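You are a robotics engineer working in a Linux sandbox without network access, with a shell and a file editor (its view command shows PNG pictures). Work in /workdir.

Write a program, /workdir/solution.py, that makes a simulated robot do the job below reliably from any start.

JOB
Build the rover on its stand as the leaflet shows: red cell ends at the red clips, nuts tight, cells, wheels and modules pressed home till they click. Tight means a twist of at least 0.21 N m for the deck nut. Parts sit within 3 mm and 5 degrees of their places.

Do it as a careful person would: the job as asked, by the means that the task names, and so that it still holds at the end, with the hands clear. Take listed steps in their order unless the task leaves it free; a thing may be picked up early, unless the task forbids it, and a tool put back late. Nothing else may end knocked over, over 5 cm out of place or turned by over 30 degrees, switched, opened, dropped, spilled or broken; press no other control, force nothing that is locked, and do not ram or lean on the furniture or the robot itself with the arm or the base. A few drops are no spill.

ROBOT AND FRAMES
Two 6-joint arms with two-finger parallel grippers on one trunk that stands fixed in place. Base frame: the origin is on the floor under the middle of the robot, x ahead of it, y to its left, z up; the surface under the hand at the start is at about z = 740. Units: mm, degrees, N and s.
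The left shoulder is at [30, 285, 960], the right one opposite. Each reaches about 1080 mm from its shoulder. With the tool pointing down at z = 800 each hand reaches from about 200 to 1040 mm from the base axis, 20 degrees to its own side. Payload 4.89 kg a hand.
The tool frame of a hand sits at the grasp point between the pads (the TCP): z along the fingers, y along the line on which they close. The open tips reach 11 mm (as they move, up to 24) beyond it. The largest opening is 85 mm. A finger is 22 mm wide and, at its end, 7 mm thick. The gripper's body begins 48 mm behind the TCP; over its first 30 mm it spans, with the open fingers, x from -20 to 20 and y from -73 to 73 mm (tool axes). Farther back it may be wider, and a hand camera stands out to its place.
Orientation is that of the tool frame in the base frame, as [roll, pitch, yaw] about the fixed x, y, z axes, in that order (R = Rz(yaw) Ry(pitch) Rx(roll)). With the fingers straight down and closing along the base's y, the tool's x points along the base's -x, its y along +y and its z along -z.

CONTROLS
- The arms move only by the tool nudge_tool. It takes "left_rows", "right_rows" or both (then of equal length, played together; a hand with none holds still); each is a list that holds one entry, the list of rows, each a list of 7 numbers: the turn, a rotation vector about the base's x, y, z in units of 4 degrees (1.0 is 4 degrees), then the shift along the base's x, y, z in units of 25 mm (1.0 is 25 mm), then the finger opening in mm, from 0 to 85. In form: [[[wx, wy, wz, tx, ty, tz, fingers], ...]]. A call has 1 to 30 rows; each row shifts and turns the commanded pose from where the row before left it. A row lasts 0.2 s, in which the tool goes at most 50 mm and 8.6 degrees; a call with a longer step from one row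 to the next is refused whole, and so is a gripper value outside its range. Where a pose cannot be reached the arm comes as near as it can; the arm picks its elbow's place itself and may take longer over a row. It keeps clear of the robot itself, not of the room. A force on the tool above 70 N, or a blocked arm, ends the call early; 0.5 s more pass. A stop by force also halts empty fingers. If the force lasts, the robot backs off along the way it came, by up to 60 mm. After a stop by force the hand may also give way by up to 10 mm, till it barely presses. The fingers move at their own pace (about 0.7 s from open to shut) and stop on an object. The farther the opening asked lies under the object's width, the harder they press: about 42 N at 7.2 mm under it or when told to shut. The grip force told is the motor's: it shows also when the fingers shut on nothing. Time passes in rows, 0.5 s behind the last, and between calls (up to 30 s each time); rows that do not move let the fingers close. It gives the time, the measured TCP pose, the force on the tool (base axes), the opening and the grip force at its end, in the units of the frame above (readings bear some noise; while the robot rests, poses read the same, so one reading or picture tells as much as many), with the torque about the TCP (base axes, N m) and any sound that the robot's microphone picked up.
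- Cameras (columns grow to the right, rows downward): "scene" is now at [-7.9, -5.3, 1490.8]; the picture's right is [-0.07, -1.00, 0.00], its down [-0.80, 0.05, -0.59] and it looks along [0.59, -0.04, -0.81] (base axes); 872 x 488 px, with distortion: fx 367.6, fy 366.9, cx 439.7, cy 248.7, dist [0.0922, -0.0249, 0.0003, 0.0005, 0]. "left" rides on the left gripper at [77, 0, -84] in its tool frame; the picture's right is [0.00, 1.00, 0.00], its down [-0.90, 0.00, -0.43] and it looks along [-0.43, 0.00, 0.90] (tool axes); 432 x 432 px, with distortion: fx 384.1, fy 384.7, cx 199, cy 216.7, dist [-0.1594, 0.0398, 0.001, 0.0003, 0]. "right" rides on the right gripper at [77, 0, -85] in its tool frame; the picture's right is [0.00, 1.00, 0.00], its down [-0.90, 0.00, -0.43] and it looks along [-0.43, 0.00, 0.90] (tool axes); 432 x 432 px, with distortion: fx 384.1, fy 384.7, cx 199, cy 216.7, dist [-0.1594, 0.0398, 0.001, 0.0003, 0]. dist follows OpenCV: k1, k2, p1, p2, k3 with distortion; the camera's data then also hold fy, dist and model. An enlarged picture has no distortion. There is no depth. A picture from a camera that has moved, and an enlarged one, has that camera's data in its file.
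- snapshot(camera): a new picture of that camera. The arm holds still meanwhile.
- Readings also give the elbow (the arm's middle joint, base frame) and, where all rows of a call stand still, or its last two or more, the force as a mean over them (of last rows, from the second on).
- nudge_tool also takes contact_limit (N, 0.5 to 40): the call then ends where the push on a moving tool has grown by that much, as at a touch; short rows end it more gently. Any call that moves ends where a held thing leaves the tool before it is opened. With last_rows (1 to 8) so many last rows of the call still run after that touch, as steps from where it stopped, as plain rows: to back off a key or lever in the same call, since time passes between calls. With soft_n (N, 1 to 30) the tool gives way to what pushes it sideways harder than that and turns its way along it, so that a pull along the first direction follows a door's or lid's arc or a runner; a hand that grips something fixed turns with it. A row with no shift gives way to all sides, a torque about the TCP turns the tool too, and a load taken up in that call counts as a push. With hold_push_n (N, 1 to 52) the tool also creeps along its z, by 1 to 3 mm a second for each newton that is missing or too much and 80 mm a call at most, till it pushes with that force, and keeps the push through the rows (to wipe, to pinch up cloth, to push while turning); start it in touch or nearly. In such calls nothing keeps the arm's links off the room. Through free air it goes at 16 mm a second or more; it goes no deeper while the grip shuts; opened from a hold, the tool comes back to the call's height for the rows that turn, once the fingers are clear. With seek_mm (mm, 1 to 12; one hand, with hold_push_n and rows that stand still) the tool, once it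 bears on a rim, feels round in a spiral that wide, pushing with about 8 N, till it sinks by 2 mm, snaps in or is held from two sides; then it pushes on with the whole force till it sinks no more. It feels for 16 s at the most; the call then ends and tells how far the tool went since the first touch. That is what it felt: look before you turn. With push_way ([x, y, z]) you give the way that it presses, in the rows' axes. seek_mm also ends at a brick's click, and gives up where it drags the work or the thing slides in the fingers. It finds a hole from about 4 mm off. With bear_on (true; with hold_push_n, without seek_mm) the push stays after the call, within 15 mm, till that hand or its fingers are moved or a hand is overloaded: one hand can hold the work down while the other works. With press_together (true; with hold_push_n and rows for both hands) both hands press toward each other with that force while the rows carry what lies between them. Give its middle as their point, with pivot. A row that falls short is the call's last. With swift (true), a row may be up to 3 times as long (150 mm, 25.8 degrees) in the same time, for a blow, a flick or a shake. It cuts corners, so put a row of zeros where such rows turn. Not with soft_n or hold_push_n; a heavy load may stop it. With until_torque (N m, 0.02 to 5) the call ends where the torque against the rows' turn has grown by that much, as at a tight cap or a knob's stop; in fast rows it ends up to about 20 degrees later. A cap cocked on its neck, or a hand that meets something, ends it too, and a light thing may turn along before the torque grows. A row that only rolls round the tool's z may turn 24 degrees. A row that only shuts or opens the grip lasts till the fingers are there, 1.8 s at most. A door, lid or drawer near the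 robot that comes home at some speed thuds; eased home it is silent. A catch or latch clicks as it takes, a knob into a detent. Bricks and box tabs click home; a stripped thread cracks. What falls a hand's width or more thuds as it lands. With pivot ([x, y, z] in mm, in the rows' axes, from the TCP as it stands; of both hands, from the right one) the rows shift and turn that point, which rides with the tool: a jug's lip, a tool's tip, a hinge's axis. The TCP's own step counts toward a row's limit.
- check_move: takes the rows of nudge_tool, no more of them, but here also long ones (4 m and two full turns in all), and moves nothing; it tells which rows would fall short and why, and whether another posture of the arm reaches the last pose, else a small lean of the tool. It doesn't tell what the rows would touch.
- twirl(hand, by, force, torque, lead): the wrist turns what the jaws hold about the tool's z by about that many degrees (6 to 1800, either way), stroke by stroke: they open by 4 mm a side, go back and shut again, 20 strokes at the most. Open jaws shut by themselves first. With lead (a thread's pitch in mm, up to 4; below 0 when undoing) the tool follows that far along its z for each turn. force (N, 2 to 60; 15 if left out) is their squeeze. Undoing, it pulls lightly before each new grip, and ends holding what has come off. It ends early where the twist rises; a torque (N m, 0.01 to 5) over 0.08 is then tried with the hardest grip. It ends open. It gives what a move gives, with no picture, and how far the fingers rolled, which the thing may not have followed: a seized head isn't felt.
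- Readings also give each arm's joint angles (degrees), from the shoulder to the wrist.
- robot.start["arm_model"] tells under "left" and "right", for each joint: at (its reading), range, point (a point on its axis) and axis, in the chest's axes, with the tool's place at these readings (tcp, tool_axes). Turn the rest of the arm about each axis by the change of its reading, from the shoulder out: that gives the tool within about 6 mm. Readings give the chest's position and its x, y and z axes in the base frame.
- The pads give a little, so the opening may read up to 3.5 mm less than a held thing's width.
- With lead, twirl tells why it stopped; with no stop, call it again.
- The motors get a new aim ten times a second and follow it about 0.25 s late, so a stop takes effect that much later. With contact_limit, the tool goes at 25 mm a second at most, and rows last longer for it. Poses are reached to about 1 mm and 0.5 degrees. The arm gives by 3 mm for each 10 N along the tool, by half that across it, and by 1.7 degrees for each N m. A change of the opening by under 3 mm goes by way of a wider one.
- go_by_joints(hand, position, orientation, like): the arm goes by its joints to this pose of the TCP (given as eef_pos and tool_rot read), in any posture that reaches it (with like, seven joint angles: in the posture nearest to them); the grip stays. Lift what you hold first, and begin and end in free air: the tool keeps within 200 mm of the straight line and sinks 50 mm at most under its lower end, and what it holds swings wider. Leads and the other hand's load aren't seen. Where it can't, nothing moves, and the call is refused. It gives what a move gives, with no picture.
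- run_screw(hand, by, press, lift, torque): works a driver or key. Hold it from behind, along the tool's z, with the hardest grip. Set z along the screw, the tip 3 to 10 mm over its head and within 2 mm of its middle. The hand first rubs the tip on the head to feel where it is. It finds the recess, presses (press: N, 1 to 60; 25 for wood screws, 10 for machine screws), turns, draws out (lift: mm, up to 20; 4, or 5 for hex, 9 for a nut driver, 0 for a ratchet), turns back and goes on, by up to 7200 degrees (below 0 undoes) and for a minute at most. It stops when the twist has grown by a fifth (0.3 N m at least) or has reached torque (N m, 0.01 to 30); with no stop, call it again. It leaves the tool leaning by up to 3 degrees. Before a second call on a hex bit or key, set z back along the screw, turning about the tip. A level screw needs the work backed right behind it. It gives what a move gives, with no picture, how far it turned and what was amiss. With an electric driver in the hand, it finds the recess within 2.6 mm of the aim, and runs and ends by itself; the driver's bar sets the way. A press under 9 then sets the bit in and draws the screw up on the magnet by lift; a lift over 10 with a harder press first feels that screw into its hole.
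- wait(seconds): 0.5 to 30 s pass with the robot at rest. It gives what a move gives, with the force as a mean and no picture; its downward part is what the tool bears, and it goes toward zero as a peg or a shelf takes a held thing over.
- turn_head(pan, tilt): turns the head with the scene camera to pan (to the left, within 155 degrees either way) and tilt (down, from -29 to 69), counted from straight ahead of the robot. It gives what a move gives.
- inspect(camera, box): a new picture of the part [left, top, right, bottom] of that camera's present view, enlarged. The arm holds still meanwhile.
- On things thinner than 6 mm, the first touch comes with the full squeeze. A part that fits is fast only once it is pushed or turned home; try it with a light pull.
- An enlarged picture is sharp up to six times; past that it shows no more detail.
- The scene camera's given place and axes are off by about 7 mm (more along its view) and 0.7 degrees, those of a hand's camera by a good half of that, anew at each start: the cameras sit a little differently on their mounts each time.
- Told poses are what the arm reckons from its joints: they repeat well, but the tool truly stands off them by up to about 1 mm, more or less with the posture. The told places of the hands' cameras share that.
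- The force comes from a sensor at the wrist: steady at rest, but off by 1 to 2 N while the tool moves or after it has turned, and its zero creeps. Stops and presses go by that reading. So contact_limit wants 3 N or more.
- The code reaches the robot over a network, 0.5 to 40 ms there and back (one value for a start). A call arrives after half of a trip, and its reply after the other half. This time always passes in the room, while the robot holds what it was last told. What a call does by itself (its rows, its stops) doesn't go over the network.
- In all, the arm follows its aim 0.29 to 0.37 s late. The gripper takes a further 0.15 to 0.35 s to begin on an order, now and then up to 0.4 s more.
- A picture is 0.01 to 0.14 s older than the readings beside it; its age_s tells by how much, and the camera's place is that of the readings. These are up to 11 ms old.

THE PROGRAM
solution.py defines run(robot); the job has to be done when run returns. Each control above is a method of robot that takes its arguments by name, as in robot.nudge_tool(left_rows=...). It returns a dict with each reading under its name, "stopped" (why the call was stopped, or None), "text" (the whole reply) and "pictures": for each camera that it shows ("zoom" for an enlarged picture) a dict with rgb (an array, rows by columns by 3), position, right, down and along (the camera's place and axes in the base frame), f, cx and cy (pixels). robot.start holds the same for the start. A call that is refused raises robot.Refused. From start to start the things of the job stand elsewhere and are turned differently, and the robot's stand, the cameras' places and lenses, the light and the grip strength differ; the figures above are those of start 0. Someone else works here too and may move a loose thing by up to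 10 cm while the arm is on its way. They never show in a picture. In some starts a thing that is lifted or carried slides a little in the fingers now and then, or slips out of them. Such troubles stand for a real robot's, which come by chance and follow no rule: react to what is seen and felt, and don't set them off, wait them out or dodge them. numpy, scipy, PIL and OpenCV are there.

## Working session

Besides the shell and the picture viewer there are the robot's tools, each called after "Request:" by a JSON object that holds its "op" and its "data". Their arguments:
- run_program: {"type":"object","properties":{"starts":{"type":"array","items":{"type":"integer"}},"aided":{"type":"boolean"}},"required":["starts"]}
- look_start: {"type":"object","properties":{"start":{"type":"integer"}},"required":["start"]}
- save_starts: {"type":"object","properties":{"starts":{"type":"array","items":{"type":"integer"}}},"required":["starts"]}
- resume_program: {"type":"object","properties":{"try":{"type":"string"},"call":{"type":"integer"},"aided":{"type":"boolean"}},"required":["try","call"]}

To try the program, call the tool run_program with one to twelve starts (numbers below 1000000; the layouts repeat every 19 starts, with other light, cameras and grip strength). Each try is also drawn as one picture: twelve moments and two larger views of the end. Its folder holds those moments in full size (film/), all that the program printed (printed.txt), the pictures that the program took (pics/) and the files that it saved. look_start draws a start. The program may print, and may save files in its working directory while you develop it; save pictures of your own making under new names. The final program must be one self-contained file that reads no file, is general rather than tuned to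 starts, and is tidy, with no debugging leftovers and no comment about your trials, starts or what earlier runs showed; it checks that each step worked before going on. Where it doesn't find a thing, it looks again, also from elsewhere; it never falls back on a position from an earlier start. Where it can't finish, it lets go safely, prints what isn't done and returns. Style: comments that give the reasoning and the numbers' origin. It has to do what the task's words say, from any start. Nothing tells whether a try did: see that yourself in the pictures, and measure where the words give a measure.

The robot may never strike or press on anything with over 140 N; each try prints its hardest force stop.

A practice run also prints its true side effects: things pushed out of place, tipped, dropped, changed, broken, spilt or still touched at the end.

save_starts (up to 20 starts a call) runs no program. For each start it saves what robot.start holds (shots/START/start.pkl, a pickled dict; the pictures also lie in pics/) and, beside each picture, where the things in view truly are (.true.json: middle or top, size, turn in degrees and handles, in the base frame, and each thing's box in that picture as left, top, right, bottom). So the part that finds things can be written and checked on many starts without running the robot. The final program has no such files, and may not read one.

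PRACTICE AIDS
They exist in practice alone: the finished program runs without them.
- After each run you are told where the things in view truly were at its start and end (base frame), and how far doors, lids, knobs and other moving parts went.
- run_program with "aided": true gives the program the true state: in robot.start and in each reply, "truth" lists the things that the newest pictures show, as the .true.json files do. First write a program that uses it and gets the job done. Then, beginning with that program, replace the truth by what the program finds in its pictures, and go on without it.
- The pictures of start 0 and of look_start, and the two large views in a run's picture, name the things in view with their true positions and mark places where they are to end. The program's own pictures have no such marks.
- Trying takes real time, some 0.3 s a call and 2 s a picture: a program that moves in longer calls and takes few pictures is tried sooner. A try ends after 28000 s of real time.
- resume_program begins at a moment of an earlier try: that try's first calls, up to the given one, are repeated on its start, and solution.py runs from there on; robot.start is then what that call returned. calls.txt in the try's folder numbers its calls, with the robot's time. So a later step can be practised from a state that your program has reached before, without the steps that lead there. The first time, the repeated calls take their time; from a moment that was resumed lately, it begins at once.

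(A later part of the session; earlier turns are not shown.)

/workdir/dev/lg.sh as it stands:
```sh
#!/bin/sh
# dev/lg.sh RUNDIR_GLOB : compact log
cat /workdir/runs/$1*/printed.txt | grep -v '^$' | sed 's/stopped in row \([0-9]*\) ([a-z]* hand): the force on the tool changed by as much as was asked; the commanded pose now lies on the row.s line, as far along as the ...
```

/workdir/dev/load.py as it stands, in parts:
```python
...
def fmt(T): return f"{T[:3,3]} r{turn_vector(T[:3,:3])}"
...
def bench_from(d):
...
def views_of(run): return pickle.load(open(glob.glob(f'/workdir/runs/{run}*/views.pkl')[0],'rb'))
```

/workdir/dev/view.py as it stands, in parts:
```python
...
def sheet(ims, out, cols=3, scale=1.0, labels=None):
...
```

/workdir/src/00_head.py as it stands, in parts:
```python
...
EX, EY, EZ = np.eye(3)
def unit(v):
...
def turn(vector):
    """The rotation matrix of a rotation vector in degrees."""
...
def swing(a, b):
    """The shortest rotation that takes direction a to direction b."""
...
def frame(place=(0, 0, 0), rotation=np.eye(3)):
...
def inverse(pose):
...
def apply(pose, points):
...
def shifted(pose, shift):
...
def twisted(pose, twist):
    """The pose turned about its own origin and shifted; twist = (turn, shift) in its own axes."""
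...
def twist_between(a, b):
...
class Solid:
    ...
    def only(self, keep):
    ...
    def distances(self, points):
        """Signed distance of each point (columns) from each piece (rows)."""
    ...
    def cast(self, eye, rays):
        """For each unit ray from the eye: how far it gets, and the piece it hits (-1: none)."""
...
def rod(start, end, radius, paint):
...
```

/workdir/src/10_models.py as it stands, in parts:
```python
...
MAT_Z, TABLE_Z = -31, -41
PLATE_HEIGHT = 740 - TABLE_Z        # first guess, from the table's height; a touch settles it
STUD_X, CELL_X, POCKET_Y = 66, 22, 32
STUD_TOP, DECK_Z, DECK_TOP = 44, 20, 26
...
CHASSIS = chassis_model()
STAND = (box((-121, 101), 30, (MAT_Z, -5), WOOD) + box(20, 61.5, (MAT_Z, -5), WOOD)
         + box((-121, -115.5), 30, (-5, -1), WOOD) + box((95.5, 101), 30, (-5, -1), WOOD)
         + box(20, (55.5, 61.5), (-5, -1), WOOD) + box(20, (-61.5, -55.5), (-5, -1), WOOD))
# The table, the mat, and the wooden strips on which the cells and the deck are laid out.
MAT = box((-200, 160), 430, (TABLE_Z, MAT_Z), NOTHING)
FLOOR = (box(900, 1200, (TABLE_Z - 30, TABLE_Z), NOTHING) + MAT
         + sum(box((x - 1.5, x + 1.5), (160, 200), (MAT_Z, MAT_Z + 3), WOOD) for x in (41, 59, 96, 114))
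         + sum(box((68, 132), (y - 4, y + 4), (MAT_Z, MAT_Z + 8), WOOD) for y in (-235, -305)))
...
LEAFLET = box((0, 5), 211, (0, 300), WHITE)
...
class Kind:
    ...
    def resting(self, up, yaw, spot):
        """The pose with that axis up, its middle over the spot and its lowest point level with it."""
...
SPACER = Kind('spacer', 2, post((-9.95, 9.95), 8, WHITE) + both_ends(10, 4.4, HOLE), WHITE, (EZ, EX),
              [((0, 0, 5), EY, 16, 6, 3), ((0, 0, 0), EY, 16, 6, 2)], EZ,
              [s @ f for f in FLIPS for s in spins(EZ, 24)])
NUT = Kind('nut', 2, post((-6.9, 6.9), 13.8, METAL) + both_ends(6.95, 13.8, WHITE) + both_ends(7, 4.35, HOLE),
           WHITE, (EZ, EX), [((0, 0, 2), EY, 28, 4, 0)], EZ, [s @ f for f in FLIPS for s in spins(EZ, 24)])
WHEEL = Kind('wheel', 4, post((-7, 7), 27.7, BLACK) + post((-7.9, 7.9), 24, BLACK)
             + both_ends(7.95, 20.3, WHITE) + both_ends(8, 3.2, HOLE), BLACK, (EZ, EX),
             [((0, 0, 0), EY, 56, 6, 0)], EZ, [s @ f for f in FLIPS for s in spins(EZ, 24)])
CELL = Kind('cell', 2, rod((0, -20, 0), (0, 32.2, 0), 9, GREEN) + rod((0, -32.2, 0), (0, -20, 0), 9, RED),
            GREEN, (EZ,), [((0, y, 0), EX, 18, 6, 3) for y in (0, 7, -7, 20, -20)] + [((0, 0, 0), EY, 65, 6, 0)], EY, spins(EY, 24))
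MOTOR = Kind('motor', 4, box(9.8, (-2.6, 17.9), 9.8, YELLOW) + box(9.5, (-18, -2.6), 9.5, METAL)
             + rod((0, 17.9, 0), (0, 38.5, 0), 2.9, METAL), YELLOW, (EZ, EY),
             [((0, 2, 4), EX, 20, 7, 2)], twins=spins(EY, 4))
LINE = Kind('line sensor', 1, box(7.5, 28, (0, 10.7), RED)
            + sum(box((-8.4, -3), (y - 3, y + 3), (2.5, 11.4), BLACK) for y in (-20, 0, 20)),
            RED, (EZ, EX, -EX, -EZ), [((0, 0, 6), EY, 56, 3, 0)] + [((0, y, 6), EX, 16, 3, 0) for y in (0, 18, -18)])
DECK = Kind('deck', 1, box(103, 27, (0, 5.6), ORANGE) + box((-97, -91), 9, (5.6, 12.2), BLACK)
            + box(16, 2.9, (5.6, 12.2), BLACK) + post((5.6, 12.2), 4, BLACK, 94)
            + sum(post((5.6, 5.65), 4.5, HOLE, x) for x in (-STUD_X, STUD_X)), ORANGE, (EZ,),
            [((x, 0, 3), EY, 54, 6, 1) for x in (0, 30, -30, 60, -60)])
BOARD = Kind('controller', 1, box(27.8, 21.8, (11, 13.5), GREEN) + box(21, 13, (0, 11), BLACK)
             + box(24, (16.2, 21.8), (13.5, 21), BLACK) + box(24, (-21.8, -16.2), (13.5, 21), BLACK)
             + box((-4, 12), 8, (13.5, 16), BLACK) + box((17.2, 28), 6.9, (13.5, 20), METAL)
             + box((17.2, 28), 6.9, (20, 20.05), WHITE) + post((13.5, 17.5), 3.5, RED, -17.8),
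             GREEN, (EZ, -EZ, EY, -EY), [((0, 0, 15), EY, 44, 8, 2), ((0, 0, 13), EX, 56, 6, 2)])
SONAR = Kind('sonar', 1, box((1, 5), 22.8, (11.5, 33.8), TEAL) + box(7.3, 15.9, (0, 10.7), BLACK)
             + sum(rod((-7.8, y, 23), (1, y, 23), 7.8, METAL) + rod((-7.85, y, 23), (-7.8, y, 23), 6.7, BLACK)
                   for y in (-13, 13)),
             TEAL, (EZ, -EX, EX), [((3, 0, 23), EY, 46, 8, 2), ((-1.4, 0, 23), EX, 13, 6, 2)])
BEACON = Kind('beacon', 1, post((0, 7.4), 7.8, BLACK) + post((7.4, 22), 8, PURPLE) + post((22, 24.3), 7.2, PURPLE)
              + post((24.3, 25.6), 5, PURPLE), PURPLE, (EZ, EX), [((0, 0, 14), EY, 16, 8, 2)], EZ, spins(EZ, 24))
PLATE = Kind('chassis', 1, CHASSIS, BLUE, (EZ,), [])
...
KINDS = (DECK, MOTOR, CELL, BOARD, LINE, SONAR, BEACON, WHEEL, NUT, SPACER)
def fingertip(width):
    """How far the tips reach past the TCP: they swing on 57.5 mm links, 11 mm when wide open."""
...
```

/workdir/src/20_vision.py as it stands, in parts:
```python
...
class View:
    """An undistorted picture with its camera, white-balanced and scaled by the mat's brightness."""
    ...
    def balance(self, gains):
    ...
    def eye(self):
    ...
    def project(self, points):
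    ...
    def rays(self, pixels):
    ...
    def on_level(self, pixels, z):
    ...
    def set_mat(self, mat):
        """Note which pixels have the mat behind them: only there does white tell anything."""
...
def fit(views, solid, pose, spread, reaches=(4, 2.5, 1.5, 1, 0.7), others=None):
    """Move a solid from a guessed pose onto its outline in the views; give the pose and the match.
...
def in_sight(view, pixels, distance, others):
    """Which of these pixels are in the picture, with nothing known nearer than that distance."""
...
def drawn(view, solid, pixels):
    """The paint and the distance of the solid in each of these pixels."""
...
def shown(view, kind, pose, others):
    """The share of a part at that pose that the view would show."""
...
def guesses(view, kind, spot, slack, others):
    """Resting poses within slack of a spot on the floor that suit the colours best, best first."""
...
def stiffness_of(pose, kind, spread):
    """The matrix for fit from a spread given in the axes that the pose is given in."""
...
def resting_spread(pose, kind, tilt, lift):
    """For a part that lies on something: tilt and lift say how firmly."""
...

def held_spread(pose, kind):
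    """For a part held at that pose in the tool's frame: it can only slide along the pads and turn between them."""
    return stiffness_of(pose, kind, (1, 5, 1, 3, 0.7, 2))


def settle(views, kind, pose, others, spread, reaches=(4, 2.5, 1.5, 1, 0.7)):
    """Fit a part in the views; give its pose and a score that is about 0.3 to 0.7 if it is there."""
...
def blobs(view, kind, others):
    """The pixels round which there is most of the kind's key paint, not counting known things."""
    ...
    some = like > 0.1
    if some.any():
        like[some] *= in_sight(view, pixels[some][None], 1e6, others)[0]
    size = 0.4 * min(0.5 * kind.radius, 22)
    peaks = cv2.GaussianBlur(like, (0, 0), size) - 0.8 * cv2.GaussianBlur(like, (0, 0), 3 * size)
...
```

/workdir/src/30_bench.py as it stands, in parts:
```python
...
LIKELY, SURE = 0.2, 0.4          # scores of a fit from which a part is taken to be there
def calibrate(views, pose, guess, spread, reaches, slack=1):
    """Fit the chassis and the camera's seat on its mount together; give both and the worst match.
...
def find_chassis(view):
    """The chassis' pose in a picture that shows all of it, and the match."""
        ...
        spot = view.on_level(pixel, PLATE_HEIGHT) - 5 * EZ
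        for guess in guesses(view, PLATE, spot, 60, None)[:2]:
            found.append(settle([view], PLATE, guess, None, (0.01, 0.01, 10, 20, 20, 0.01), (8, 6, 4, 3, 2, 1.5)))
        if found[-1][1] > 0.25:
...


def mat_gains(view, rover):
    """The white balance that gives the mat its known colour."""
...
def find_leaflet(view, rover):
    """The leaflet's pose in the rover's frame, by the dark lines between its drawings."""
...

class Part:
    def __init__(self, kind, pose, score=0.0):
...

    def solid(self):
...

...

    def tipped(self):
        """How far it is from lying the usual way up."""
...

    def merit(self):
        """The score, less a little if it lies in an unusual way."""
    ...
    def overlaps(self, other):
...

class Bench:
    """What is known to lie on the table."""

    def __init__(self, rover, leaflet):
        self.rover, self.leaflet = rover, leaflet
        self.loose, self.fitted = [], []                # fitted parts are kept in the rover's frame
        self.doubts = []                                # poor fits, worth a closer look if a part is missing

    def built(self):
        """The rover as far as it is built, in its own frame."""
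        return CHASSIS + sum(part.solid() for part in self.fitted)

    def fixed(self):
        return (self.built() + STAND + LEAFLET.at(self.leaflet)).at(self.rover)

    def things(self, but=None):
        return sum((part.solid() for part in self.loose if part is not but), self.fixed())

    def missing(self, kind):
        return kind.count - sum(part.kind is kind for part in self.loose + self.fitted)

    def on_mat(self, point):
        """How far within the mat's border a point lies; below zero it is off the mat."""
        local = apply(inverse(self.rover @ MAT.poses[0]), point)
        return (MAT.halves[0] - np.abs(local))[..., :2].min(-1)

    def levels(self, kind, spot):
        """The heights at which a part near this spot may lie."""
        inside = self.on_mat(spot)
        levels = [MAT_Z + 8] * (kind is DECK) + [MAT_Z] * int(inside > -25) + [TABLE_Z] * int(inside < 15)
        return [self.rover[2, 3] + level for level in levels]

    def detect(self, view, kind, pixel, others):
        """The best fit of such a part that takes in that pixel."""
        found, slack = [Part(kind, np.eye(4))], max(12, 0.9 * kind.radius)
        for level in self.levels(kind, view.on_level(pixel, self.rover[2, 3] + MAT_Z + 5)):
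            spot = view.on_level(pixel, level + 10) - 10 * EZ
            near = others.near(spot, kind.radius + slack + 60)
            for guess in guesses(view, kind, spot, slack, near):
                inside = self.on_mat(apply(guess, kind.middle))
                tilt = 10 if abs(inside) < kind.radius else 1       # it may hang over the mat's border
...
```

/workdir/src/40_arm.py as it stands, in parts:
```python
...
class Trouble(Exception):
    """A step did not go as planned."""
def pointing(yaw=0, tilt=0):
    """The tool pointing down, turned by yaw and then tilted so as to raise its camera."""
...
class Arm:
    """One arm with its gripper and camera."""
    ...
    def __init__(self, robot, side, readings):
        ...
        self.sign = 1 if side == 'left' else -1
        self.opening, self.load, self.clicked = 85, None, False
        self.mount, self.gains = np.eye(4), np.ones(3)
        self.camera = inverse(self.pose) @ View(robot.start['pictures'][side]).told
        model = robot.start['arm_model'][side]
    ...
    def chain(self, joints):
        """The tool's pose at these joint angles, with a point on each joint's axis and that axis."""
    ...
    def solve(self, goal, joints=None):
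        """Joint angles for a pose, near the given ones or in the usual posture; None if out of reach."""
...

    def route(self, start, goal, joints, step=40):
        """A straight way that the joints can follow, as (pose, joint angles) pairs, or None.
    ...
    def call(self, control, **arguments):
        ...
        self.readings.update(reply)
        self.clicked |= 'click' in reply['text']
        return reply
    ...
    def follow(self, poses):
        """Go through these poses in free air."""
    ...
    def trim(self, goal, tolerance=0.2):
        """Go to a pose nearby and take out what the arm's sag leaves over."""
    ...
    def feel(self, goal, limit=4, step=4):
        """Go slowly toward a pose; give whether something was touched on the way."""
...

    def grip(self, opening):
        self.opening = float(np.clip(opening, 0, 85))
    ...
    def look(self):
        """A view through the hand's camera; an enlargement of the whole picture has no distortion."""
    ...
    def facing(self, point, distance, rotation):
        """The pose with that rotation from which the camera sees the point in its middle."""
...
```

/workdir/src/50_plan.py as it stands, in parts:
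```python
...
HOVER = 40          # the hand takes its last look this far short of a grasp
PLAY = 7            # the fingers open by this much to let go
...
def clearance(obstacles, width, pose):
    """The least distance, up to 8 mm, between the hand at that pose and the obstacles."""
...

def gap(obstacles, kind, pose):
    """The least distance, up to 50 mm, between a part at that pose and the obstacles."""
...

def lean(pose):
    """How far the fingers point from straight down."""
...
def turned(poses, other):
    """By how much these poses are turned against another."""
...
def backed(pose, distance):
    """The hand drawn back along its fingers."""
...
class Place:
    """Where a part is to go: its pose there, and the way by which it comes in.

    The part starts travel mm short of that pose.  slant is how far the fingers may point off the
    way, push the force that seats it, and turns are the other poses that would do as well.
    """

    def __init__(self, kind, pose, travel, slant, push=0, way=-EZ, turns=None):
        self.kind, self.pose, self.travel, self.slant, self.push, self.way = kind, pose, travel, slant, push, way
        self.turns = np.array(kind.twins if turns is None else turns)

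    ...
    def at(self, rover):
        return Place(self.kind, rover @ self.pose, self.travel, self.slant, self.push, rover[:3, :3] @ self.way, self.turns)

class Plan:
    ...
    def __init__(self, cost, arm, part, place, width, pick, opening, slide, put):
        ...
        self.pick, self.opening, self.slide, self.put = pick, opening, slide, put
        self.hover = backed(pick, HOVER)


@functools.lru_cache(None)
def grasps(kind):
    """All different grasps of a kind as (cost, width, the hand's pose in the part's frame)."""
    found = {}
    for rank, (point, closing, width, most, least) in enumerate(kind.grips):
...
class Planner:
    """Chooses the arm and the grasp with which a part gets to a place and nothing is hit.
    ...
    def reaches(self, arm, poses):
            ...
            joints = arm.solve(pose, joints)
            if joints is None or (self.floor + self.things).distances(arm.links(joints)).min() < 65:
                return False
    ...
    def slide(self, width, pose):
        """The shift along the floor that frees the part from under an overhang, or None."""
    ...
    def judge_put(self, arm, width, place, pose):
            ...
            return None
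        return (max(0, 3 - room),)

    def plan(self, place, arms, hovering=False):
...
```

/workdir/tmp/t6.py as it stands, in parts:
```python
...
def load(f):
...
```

View /workdir/tmp/v.png

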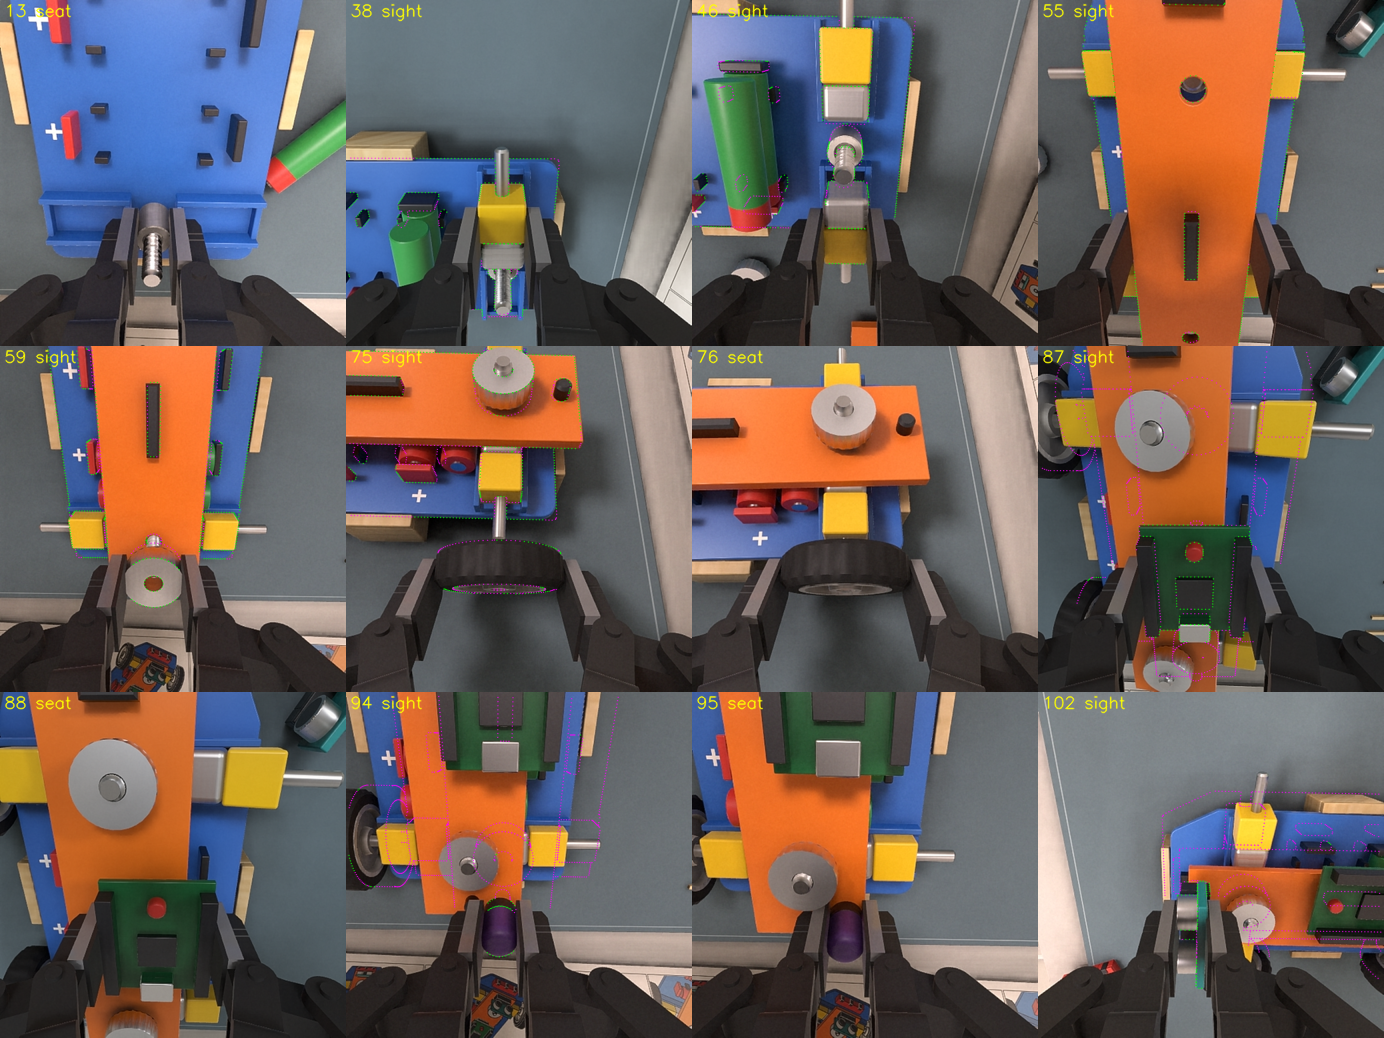

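```bash
cd /workdir && cat > dev/t1.py <<'E'
exec(open('/workdir/dev/load.py').read())
D=views_of('009_start5')
for i in (21,26,39,40,43,44,47,48,51,52,56,57,59,60,61,63,64,65,75,76,77,82,83,84,87,88):
    d=D[i]; print(i,d['tag'],*[f"{t['name'].split()[1][:3]}{(np.array(t['centre'])-(485,-100,781)).astype(int)}{int(t['yaw'])}/{t['tilt']}" for t in d['truth'] if t['centre'][2]>775 and (i>55 or 'motor' in t['name'] or i<30) and 'spacer' not in t['name'] and (i<60 or 'cell' not in t['name'])])
E
python3 dev/t1.py | sed 's/  */ /g' | cut -c1-260; dev/lg.sh 009_start5 | grep calibrate | cut -c1-140;  python3 dev/show.py 009_start5 3 1 15 11 101 raw
```

```text
21 seat cel[23 0 9]-90/12
26 seat cel[23 -1 26]-90/11 cel[23 0 9]-90/11
39 seat mot[65 43 10]140/90
40 seat mot[65 43 10]76/90
43 seat mot[-66 43 15]-90/86 mot[66 43 10]107/90
44 seat mot[-66 42 14]-90/81 mot[66 43 10]83/90
47 seat mot[-66 42 14]-89/81 mot[65 43 10]52/90 mot[ 66 -42 10]-43/90
48 seat mot[-66 42 14]-89/81 mot[65 43 10]74/90 mot[ 66 -42 10]147/90
51 seat mot[-66 41 14]-89/81 mot[-65 -44 10]165/90 mot[65 43 10]-136/90 mot[ 67 -41 10]82/90
52 seat mot[-66 41 14]-89/81 mot[-65 -44 10]111/90 mot[65 43 10]78/90 mot[ 67 -41 10]103/90
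56 seat mot[-66 43 14]-90/81 mot[-66 -43 10]-83/90 mot[65 43 10]93/90 mot[ 66 -42 10]-83/90 dec[-1 1 39]-90/8 cel[22 0 26]-90/14 cel[22 1 9]-90/12
57 seat mot[-66 43 14]-90/81 mot[-66 -43 10]103/90 mot[65 43 10]80/90 mot[ 66 -42 10]102/90 dec[-1 1 39]-90/8 cel[22 0 26]-90/13 cel[22 1 9]-90/12
59 sight mot[-66 42 14]-90/81 mot[-66 -43 10]130/90 mot[66 42 10]72/90 mot[ 66 -43 10]-167/90 dec[ 1 -1 28]-89/2 cel[44 0 9]-90/120 nut[67 0 57]-112/1 cel[22 0 9]-90/12
60 seat mot[-66 42 14]-90/81 mot[-66 -43 10]154/90 mot[66 42 10]59/90 mot[ 66 -43 10]-136/90 dec[ 0 -1 28]-89/2 nut[66 0 40]-111/0
61 seat mot[-65 46 15]-88/80 mot[-67 -41 10]109/90 mot[67 42 10]-34/90 mot[ 65 -43 10]-152/90 dec[ 1 0 27]-91/1 nut[66 -1 33]-104/0
63 sight mot[-65 46 15]-88/80 mot[-67 -41 10]110/90 mot[67 42 10]-34/90 mot[ 65 -43 10]-152/90 dec[ 1 0 27]-91/1 nut[66 -1 33]-104/0 nut[-65 -1 57]-93/0
64 seat mot[-65 45 15]-88/80 mot[-66 -42 10]100/90 mot[67 42 10]-34/90 mot[ 66 -43 10]-151/90 dec[ 1 -1 27]-90/1 nut[66 -1 33]-103/0 nut[-66 0 40]-94/0
65 seat mot[-66 51 16]-89/78 mot[-66 -42 10]108/90 mot[66 42 10]-35/90 mot[ 66 -43 10]-141/90 dec[ 1 0 27]-90/0 nut[66 0 33]-103/0 nut[-66 1 34]119/0
75 sight mot[-66 51 16]-89/78 mot[-66 -42 10]109/90 mot[66 42 10]-34/90 mot[ 66 -43 10]-142/90 dec[ 1 0 27]-90/0 whe[ 66 -85 9]179/91 nut[66 0 33]-103/0 nut[-66 1 34]119/0
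76 seat mot[-69 89 16]-87/78 mot[-66 -4 10]-76/90 mot[63 86 10]69/90 mot[66 1 11]-86/89 dec[-1 41 27]-88/0 whe[ 66 -21 11]-178/89 nut[64 43 33]-101/0 nut[-67 39 34]121/0
77 seat mot[-69 89 16]-87/78 mot[-66 -4 10]111/90 mot[63 86 10]-32/90 mot[66 1 10]-146/90 dec[-1 41 27]-88/0 whe[ 66 -22 10]-179/90 nut[64 43 33]-101/0 nut[-67 39 34]121/0
82 sight mot[-69 90 16]-87/78 mot[-66 -4 10]112/90 mot[63 86 10]-31/90 mot[66 1 10]-147/90 dec[-1 41 27]-88/0 whe[ 66 -22 10]-179/90 whe[-65 -87 10]0/89 nut[64 43 33]-101/0 nut[-67 39 34]121/0
83 seat mot[-65 121 16]-89/77 mot[-66 28 11]-81/88 mot[ 67 112 10]-32/90 mot[66 27 10]-148/90 dec[ 1 69 27]-90/0 whe[65 5 10]179/90 whe[-66 6 12]0/88 nut[66 69 33]-103/0 nut[-66 70 34]119/0
84 seat mot[-65 121 16]-89/77 mot[-66 28 10]91/90 mot[ 67 112 10]-34/90 mot[66 27 10]-150/90 dec[ 1 69 27]-90/0 whe[66 5 10]179/90 whe[-66 5 10]0/90 nut[66 69 33]-103/0 nut[-66 70 34]119/0
87 sight mot[-62 39 33]-89/68 mot[-62 -53 12]90/100 mot[70 31 26]-90/80 mot[ 70 -52 12]90/100 dec[ 5 -14 36]-90/10 whe[ 70 -74 8]160/100 whe[-62 -75 8]0/100 nut[ 70 -14 42]-103/10 nut[-62 -14 42]120/10 boa[ 1 0 50]-90/1
88 seat mot[-62 38 16]-90/77 mot[-62 -56 10]90/90 mot[70 28 10]-91/90 mot[ 70 -57 10]-169/90 dec[ 5 -15 27]-90/0 whe[ 70 -79 10]179/90 whe[-62 -79 10]0/90 nut[ 70 -14 33]-103/0 nut[-62 -14 34]119/0 boa[ 0 0 36]-90/0
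[ 14.1 36s c9] calibrate 1 [ 487.16 -102.94 781.06] r[ 0.05 0.06 -0.4 ] mount [ 0.58 -0.31 -0.14] r[-0.16 -0.06 -0.11] 0.65
[ 19.8 47s c11] calibrate 2 [483.41 -99.82 780.94] r[ 0.12 0.19 -0.36] mount [ 3.3 -1.97 -3.01] r[ 0.03 0.02 -0.06] 0.64
[ 24.9 57s c13] calibrate 3 [484.09 -99.94 779.47] r[-0.04 0.29 0.6 ] mount [ 0.25 -1.91 -1.58] r[ 0.17 0.56 -0.91] 0.64
[ 28.8 65s c15] calibrate 4 [484.09 -99.9 779.77] r[0.04 0.27 0.68] mount [-0.16 -1.87 -1.76] r[ 0.15 0.64 -1.01] 0.59
[ 36.5 82s c18] calibrate 4 [484.11 -99.89 780.37] r[0.05 0.24 0.64] mount [-0.11 -1.88 -2.29] r[ 0.09 0.63 -0.96] 0.58
[ 47.7 106s c21] calibrate 1 [484.14 -99.89 780.42] r[0.05 0.25 0.61] mount [-0.3 -2.84 2.42] r[-0.23 0.37 -0.47] 0.64
[ 51.2 114s c23] calibrate 2 [ 485.31 -100.35 780.71] r[0.03 0.26 0.6 ] mount [-0.66 -0.97 2.47] r[-0.08 0.35 -0.43] 0.63
[ 56.3 126s c25] calibrate 3 [ 484.91 -100.15 781.57] r[0.01 0.27 0.51] mount [ 0.2 -0.5 1.76] r[-0.07 0.25 -0.39] 0.63
[ 60.2 135s c27] calibrate 4 [ 484.95 -100.15 781.06] r[0.02 0.28 0.49] mount [ 0.31 -0.69 2.39] r[-0.05 0.22 -0.4 ] 0.6
[ 60.2 136s c27] calibrate 4 [ 484.94 -100.14 780.98] r[0.02 0.28 0.52] mount [ 0.37 -0.7 2.47] r[-0.04 0.21 -0.43] 0.61
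[ 60.2 136s c27] calibrate 3 [484.11 -99.89 780.37] r[0.05 0.24 0.64] mount [6.31 3.85 0.05] r[ 0.34 0.06 -1.08] 0.62
```

View /workdir/tmp/v.png

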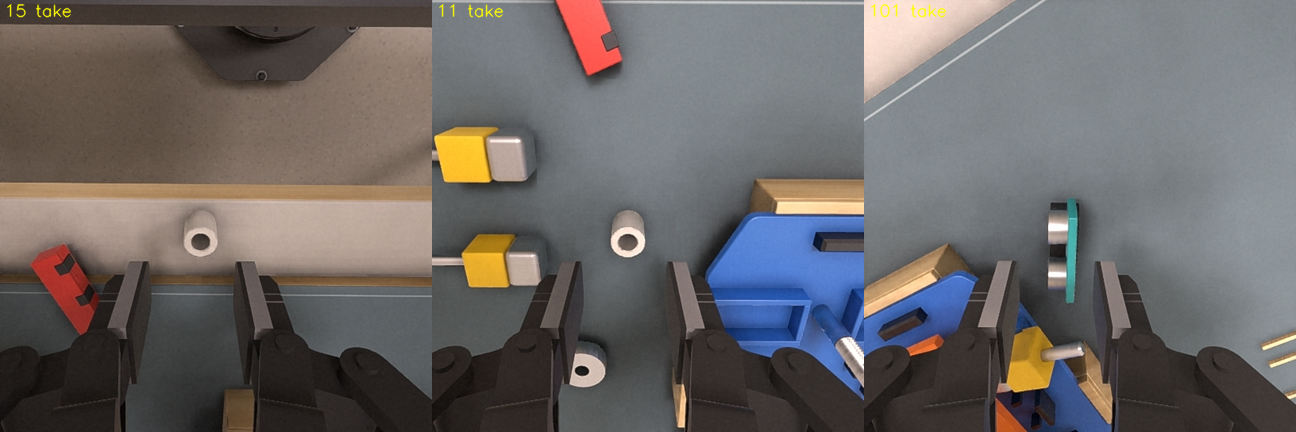

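```bash
cd /workdir
cat > dev/t2.py <<'E'
exec(open('/workdir/dev/load.py').read())
ims=[]
for s in range(19):
    S=pickle.load(open(f'/workdir/shots/{s}/start.pkl','rb')); T=json.load(open(glob.glob(f'/workdir/shots/{s}/pics/*scene*.true.json')[0]))
    T=T if isinstance(T,list) else T.get('things',T)
    M=np.array([t['centre'] for t in T if 'motor' in t['name']]); o=M.mean(0)+(107.5,0,21)
    print(s,len(M),o.round(),end='; ')
    if s in (2,6,9,14,15,18):
        v=View(S['pictures']['scene']); im=v.raw.copy()
        for p in [(x,y,TABLE_Z) for x in np.arange(-250,451,20) for y in(-765,765)]+[(x,y,TABLE_Z) for x in (-250,450) for y in np.arange(-765,765,30)]+[(x,y,MAT_Z) for x in(-200,160) for y in(-430,430)]:
            l=apply(inverse(v.pose),o+p); q=l[:2]/l[2]; r2=q@q; k=S['pictures']['scene']['dist']; q=q*(1+k[0]*r2+k[1]*r2*r2)
            cv2.circle(im,tuple((q*v.f+v.centre).astype(int)),1,(255,0,0),-1)
        ims.append(im)
sheet(ims,'/workdir/tmp/v.png',2,.8,['']*6)
E
python3 dev/t2.py
```

```text
0 4 [585.   0. 781.]; 1 4 [685. -50. 781.]; 2 4 [ 535. -100.  781.]; 3 4 [635. -50. 781.]; 4 4 [585. -50. 781.]; 5 4 [ 485. -100.  781.]; 6 4 [585. 100. 781.]; 7 4 [635.  50. 781.]; 8 4 [585. 100. 781.]; 9 4 [535. -50. 781.]; 10 4 [485. -50. 781.]; 11 4 [635.  50. 781.]; 12 4 [585. -50. 781.]; 13 4 [585. -50. 781.]; 14 4 [535.   0. 781.]; 15 4 [485.  50. 781.]; 16 4 [635.   0. 781.]; 17 4 [535.  50. 781.]; 18 4 [635. -50. 781.]; 
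```

View /workdir/tmp/v.png

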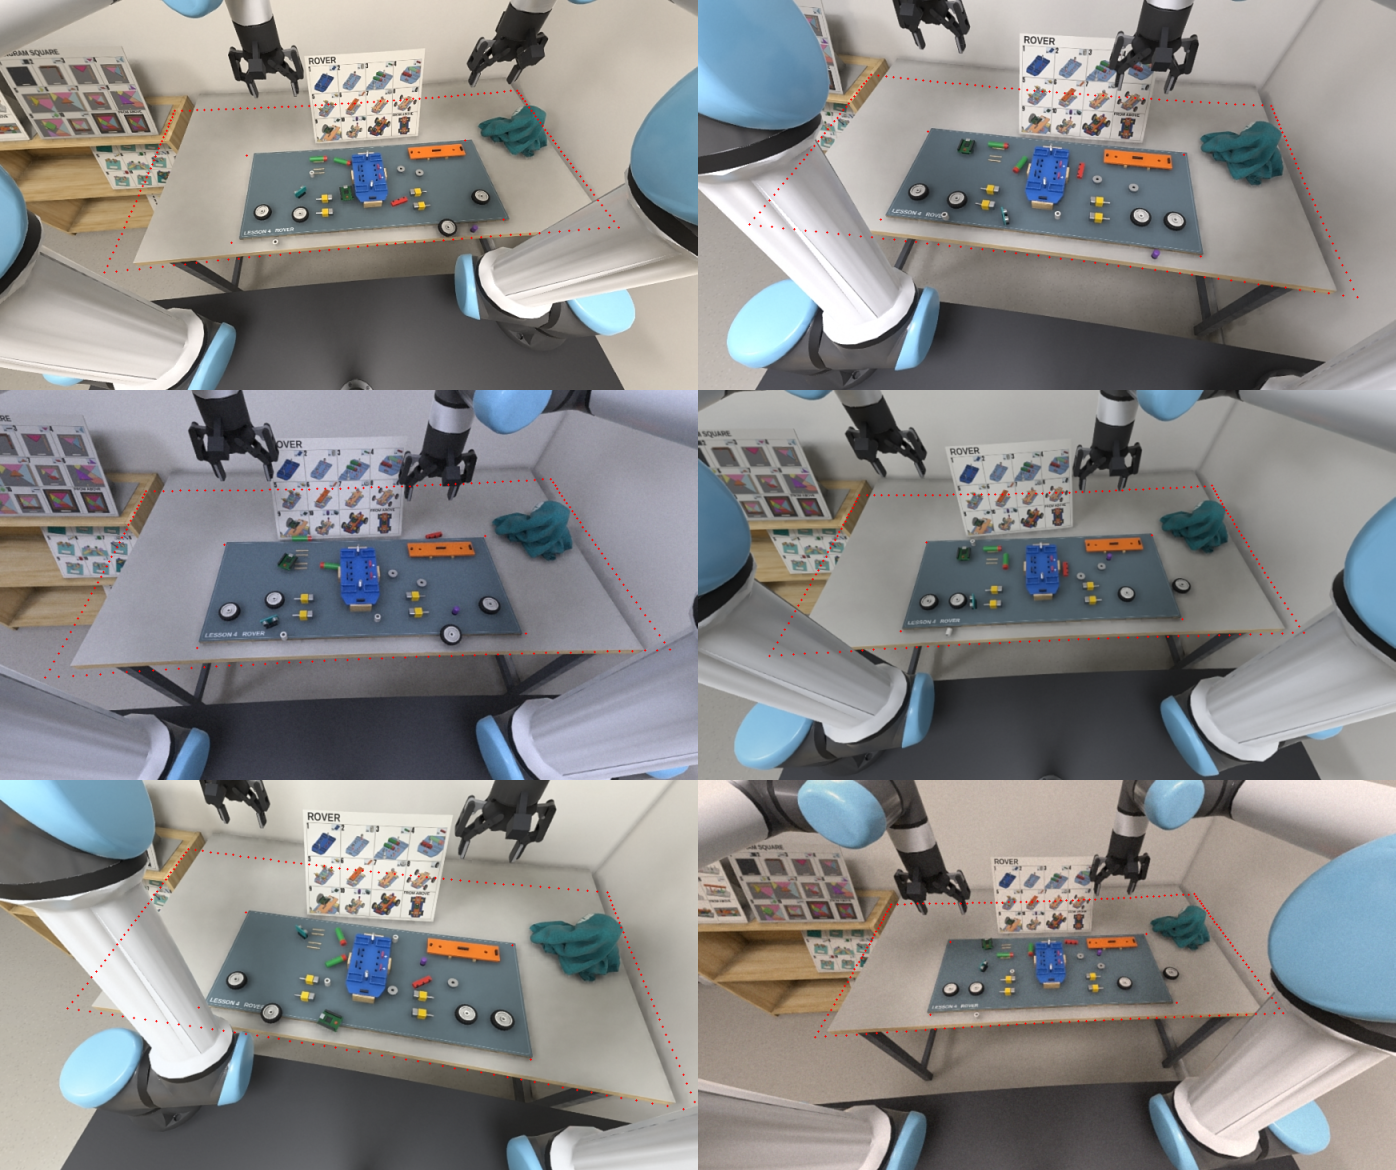

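```bash
cd /workdir && python3 - <<'E'
def edit(p, *pairs):
    s=open(p).read()
    for a,b in pairs:
        assert s.count(a)==1,(p,a,s.count(a))
        s=s.replace(a,b)
    open(p,'w').write(s)
edit('src/10_models.py',
("""# The table, the mat, and the wooden strips on which the cells and the deck are laid out.
MAT = box((-200, 160), 430, (TABLE_Z, MAT_Z), NOTHING)
FLOOR = (box(900, 1200, (TABLE_Z - 30, TABLE_Z), NOTHING) + MAT
""","""# The mat is a loose board that carries the stand, and wooden strips for the cells and the deck.
# Walls and a shelf close in the table behind and at both ends.
MAT = box((-200, 160), 430, (TABLE_Z, MAT_Z), NOTHING)
FLOOR = (box(900, 1200, (TABLE_Z - 30, TABLE_Z), NOTHING) + MAT + box((500, 900), 1200, 2000, NOTHING)
         + sum(box(900, (side * 740, side * 1200), 2000, NOTHING) for side in (1, -1))
"""))
edit('src/20_vision.py',
("""def held_spread(pose, kind):
    \"\"\"For a part held at that pose in the tool's frame: it can only slide along the pads and turn between them.\"\"\"
    return stiffness_of(pose, kind, (1, 5, 1, 3, 0.7, 2))


""",""),
("""    if some.any():
        like[some] *= in_sight(view, pixels[some][None], 1e6, others)[0]
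""","""    if some.any() and others:                           # a part may have dropped on the plate or the deck
        behind = drawn(view, others + view.hands, pixels[some][None])[0][0]
        like[some] *= np.isin(behind, (NOTHING, BLUE, ORANGE)) & (behind != kind.key)
"""))
edit('src/30_bench.py',
("""        for guess in guesses(view, PLATE, spot, 60, None)[:2]:
""","""        for guess in [pose for pose in guesses(view, PLATE, spot, 60, None) if pose[0, 0] > 0][:1]:
"""),
("""    \"\"\"The chassis' pose in a picture that shows all of it, and the match.\"\"\"""",
 """    \"\"\"The chassis' pose in a picture that shows all of it, and the match.  Its nose faces the robot.\"\"\""""))
s=open('src/30_bench.py').read()
a=s.index("class Bench:")
s=s[:a]+'''class Bench:
    """What is known to lie on the table."""

    def __init__(self, rover, leaflet):
        self.rover, self.leaflet = rover, leaflet
        self.loose, self.fitted = [], []                # fitted parts are kept in the rover's frame
        self.doubts = []                                # poor fits and last sightings of missing parts
        self.lost = []                                  # parts that a close look did not bear out

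    def built(self):
        """The rover as far as it is built, in its own frame."""
        return CHASSIS + sum(part.solid() for part in self.fitted)

    def things(self, but=None):
        fixed = (self.built() + STAND + LEAFLET.at(self.leaflet)).at(self.rover)
        return sum((part.solid() for part in self.loose if part is not but), fixed)

    def parts(self, kind):
        return [part for part in self.loose if part.kind is kind]

    def missing(self, kind):
        return kind.count - sum(part.kind is kind for part in self.loose + self.fitted)

    def lose(self, part):
        """Give up a part's place; the search for it starts there."""
        self.loose = [other for other in self.loose if other is not part]
        self.lost.append(part)
        self.doubts.append(Part(part.kind, part.pose, 1))

    def on_mat(self, point):
        """How far within the mat's border a point lies; below zero it is off the mat."""
        local = apply(inverse(self.rover @ MAT.poses[0]), point)
        return (MAT.halves[0] - np.abs(local))[..., :2].min(-1)

    def levels(self, view, kind, pixel):
        """The heights at which a part in that pixel may lie."""
        inside = self.on_mat(view.on_level(pixel, self.rover[2, 3] + MAT_Z + 5))
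        levels = [MAT_Z + 8] * (kind is DECK) + [MAT_Z] * int(inside > -25) + [TABLE_Z] * int(inside < 15)
        if self.built().at(self.rover).cast(view.eye, view.rays(pixel[None]))[1][0] >= 0:
            levels += [0] + [DECK_TOP for part in self.fitted if part.kind is DECK]
        return [self.rover[2, 3] + level for level in levels]

    def ground(self, view, part, others, slack):
        """The part moved along the line of sight till it rests on something, and fitted again.

        One picture tells distances poorly, but a part neither floats nor sinks into the floor.
        """
        pose, kind, ray = part.pose, part.kind, unit(part.middle() - view.eye)
        for _ in range(3):
            drop = min(gap(FLOOR.at(self.rover), kind, pose), max(0, gap(others, kind, pose)))
            if abs(drop) > slack:
                pose = shifted(pose, ray * drop / max(0.3, -ray[2]))
        if pose is part.pose:
            return part
        return Part(kind, *settle([view], kind, pose, others, resting_spread(pose, kind, 1, 0.1), (2, 1.5, 1)))

    def detect(self, view, kind, pixel, others):
        """The best fit of such a part that takes in that pixel."""
        found, slack = [Part(kind, np.eye(4))], max(12, 0.9 * kind.radius)
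        for level in self.levels(view, kind, pixel):
            spot = view.on_level(pixel, level + 10) - 10 * EZ
            near = others.near(spot, kind.radius + slack + 60)
            for guess in guesses(view, kind, spot, slack, near):
                middle = apply(guess, kind.middle)
                # It may hang over the mat's border, or lie on the rover's clips.
                tilt = 10 if abs(self.on_mat(middle)) < kind.radius or level > self.rover[2, 3] - 1 else 1
                part = Part(kind, *settle([view], kind, guess, near, resting_spread(guess, kind, tilt, tilt / 4), (5, 4, 2.5, 1.5)))
                found.append(self.ground(view, part, near, 2.5) if part.score > 0.1 else part)
        return max(found, key=Part.merit)

    def search(self, views):
        """Add the parts that are missing and that one of these views shows."""
        for kind in filter(self.missing, KINDS):
            found, others = [], self.things()
            for view in views:
                view.set_mat(MAT.at(self.rover))
                pixels, misses = blobs(view, kind, others), 0
                for pixel in pixels[self.on_mat(view.on_level(pixels, self.rover[2, 3] + MAT_Z)) > -200]:
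                    sure = [part for part in found if part.score > SURE]
                    if misses == 10 or len(sure) >= self.missing(kind) and misses:
                        break
                    if all(part.solid().cast(view.eye, view.rays(pixel[None]))[1][0] < 0 for part in sure):
                        part = self.detect(view, kind, pixel, others)
                        found = [other for other in found if not (other.overlaps(part) and other.score < part.score)]
                        found += [part] * (not any(other.overlaps(part) for other in found))
                        misses += part.score < SURE
            for part in sorted(found, key=lambda p: -p.score):
                least = SURE if any(other.kind is kind and other.overlaps(part) for other in self.lost) else LIKELY
                if part.score > 0.1 and self.things().distances(part.middle()[None]).min() > 3:
                    (self.loose if part.score > least and self.missing(kind) else self.doubts).append(part)

    def measure(self, view, part):
        """Measure a known part anew; give False, and give it up, if it should show there and doesn't."""
        kind, others = part.kind, self.things(but=part).near(part.middle(), 200)
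        if shown(view, kind, part.pose, others) < 0.3:
            return True
        view.set_mat(MAT.at(self.rover))
        fresh, found = self.detect(view, kind, view.project(part.middle()), others), []
        # It most likely lies flat, but it may also lean on something.
        for pose, tilt, trust in ((fresh.pose, 0.7, 1.1), (fresh.pose, 12, 1), (part.pose, 12, 1)):
            reaches = (2, 1.5, 1, 0.7) if tilt < 1 else (5, 4, 3, 2, 1.5, 1, 0.7)
            one = Part(kind, *settle([view], kind, pose, others, resting_spread(pose, kind, tilt, tilt * 0.4), reaches))
            one = self.ground(view, one, others, 0.6) if one.score > 0.1 else one
            found.append((one.merit() * trust, one))
        best = max(found, key=lambda f: f[0])[1]
        if best.score < LIKELY or others.distances(best.middle()[None]).min(initial=9) < -4:
            self.lose(part)
            return False
        part.pose, part.score = best.pose, best.score
        return True

    def follow_rover(self, views, others, reach):
        """Measure the rover anew, for it has play in its stand and the mat can slide; give the match."""
        reaches = [r for r in (16, 12, 9, 6, 4, 2.5, 1.5, 1, 0.7) if r <= reach]
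        spread = (0.01, 0.01, reach / 8, reach / 2, reach / 2, 0.01)
        pose, match = fit(views, self.built(), self.rover, spread, reaches, STAND.at(self.rover) + others)
        if match > LIKELY:
            self.rover = pose
        return match
'''
open('src/30_bench.py','w').write(s)
s=open('src/50_plan.py').read()
g=s[s.index("def gap(obstacles"):s.index("def lean(")]
s=s.replace(g,""); open('src/50_plan.py','w').write(s)
edit('src/30_bench.py',("class Part:",g+"class Part:"))
edit('src/40_arm.py',
("""        self.opening, self.load, self.clicked = 85, None, False
""","""        self.opening, self.load, self.clicked = 85, None, False
        self.other = self.aside = self.parked = None    # the other arm; this one's waiting pose, and its body there
"""),
("""    def route(self, start""","""    def body(self, joints):
        \"\"\"The arm and the hand as rods thick enough to take in their housings and the camera.\"\"\"
        pose, points, _ = self.chain(joints)
        points = [*points[1:], apply(pose, 20 * EZ)]
        return sum(rod(a, b, 95, HAND) for a, b in zip(points, points[1:]) if np.linalg.norm(b - a) > 1)

    def clears(self, joints, obstacles, neighbour):
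        \"\"\"Whether the links keep off the obstacles, and links and hand off the other arm's body.\"\"\"
        pose, links = self.chain(joints)[0], self.links(joints)
        hand = apply(pose, np.outer((0, -80, -160), EZ))
        return obstacles.distances(links).min() > 65 and neighbour.distances(np.r_[links, hand]).min() > 100

    def route(self, start"""),
("""        self.clicked |= 'click' in reply['text']""","""        self.clicked |= any(line.startswith('heard') and ('snap' in line or 'click' in line)
                            for line in reply['text'].splitlines())"""),
("""    def grip(self, opening):""","""    def press(self, way, force, **options):
        \"\"\"Push along a way with that force for 1.6 s, then take the load off.

        The arm gives by about 0.25 mm for each N, and would lunge that far when the fingers open.
        \"\"\"
        self.play([self.pose] * 8, hold_push_n=force, push_way=way.tolist(), **options)
        self.play([shifted(self.pose, 0.25 * min(0, self.force @ way) * way)] * 2)

    def grip(self, opening):"""))
edit('src/50_plan.py',
("""    The part starts travel mm short of that pose.  slant is how far the fingers may point off the
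    way, push the force that seats it, and turns are the other poses that would do as well.
    \"\"\"

    def __init__(self, kind, pose, travel, slant, push=0, way=-EZ, turns=None):
        self.kind, self.pose, self.travel, self.slant, self.push, self.way = kind, pose, travel, slant, push, way
""","""    The part starts travel mm short of that pose, and slant is how far the fingers may point off
    the way.  Within catch mm of the pose it may be let go; without a catch it has to click.
    turns are the other poses that would do as well.
    \"\"\"

    def __init__(self, kind, pose, travel, slant, catch=None, way=-EZ, turns=None):
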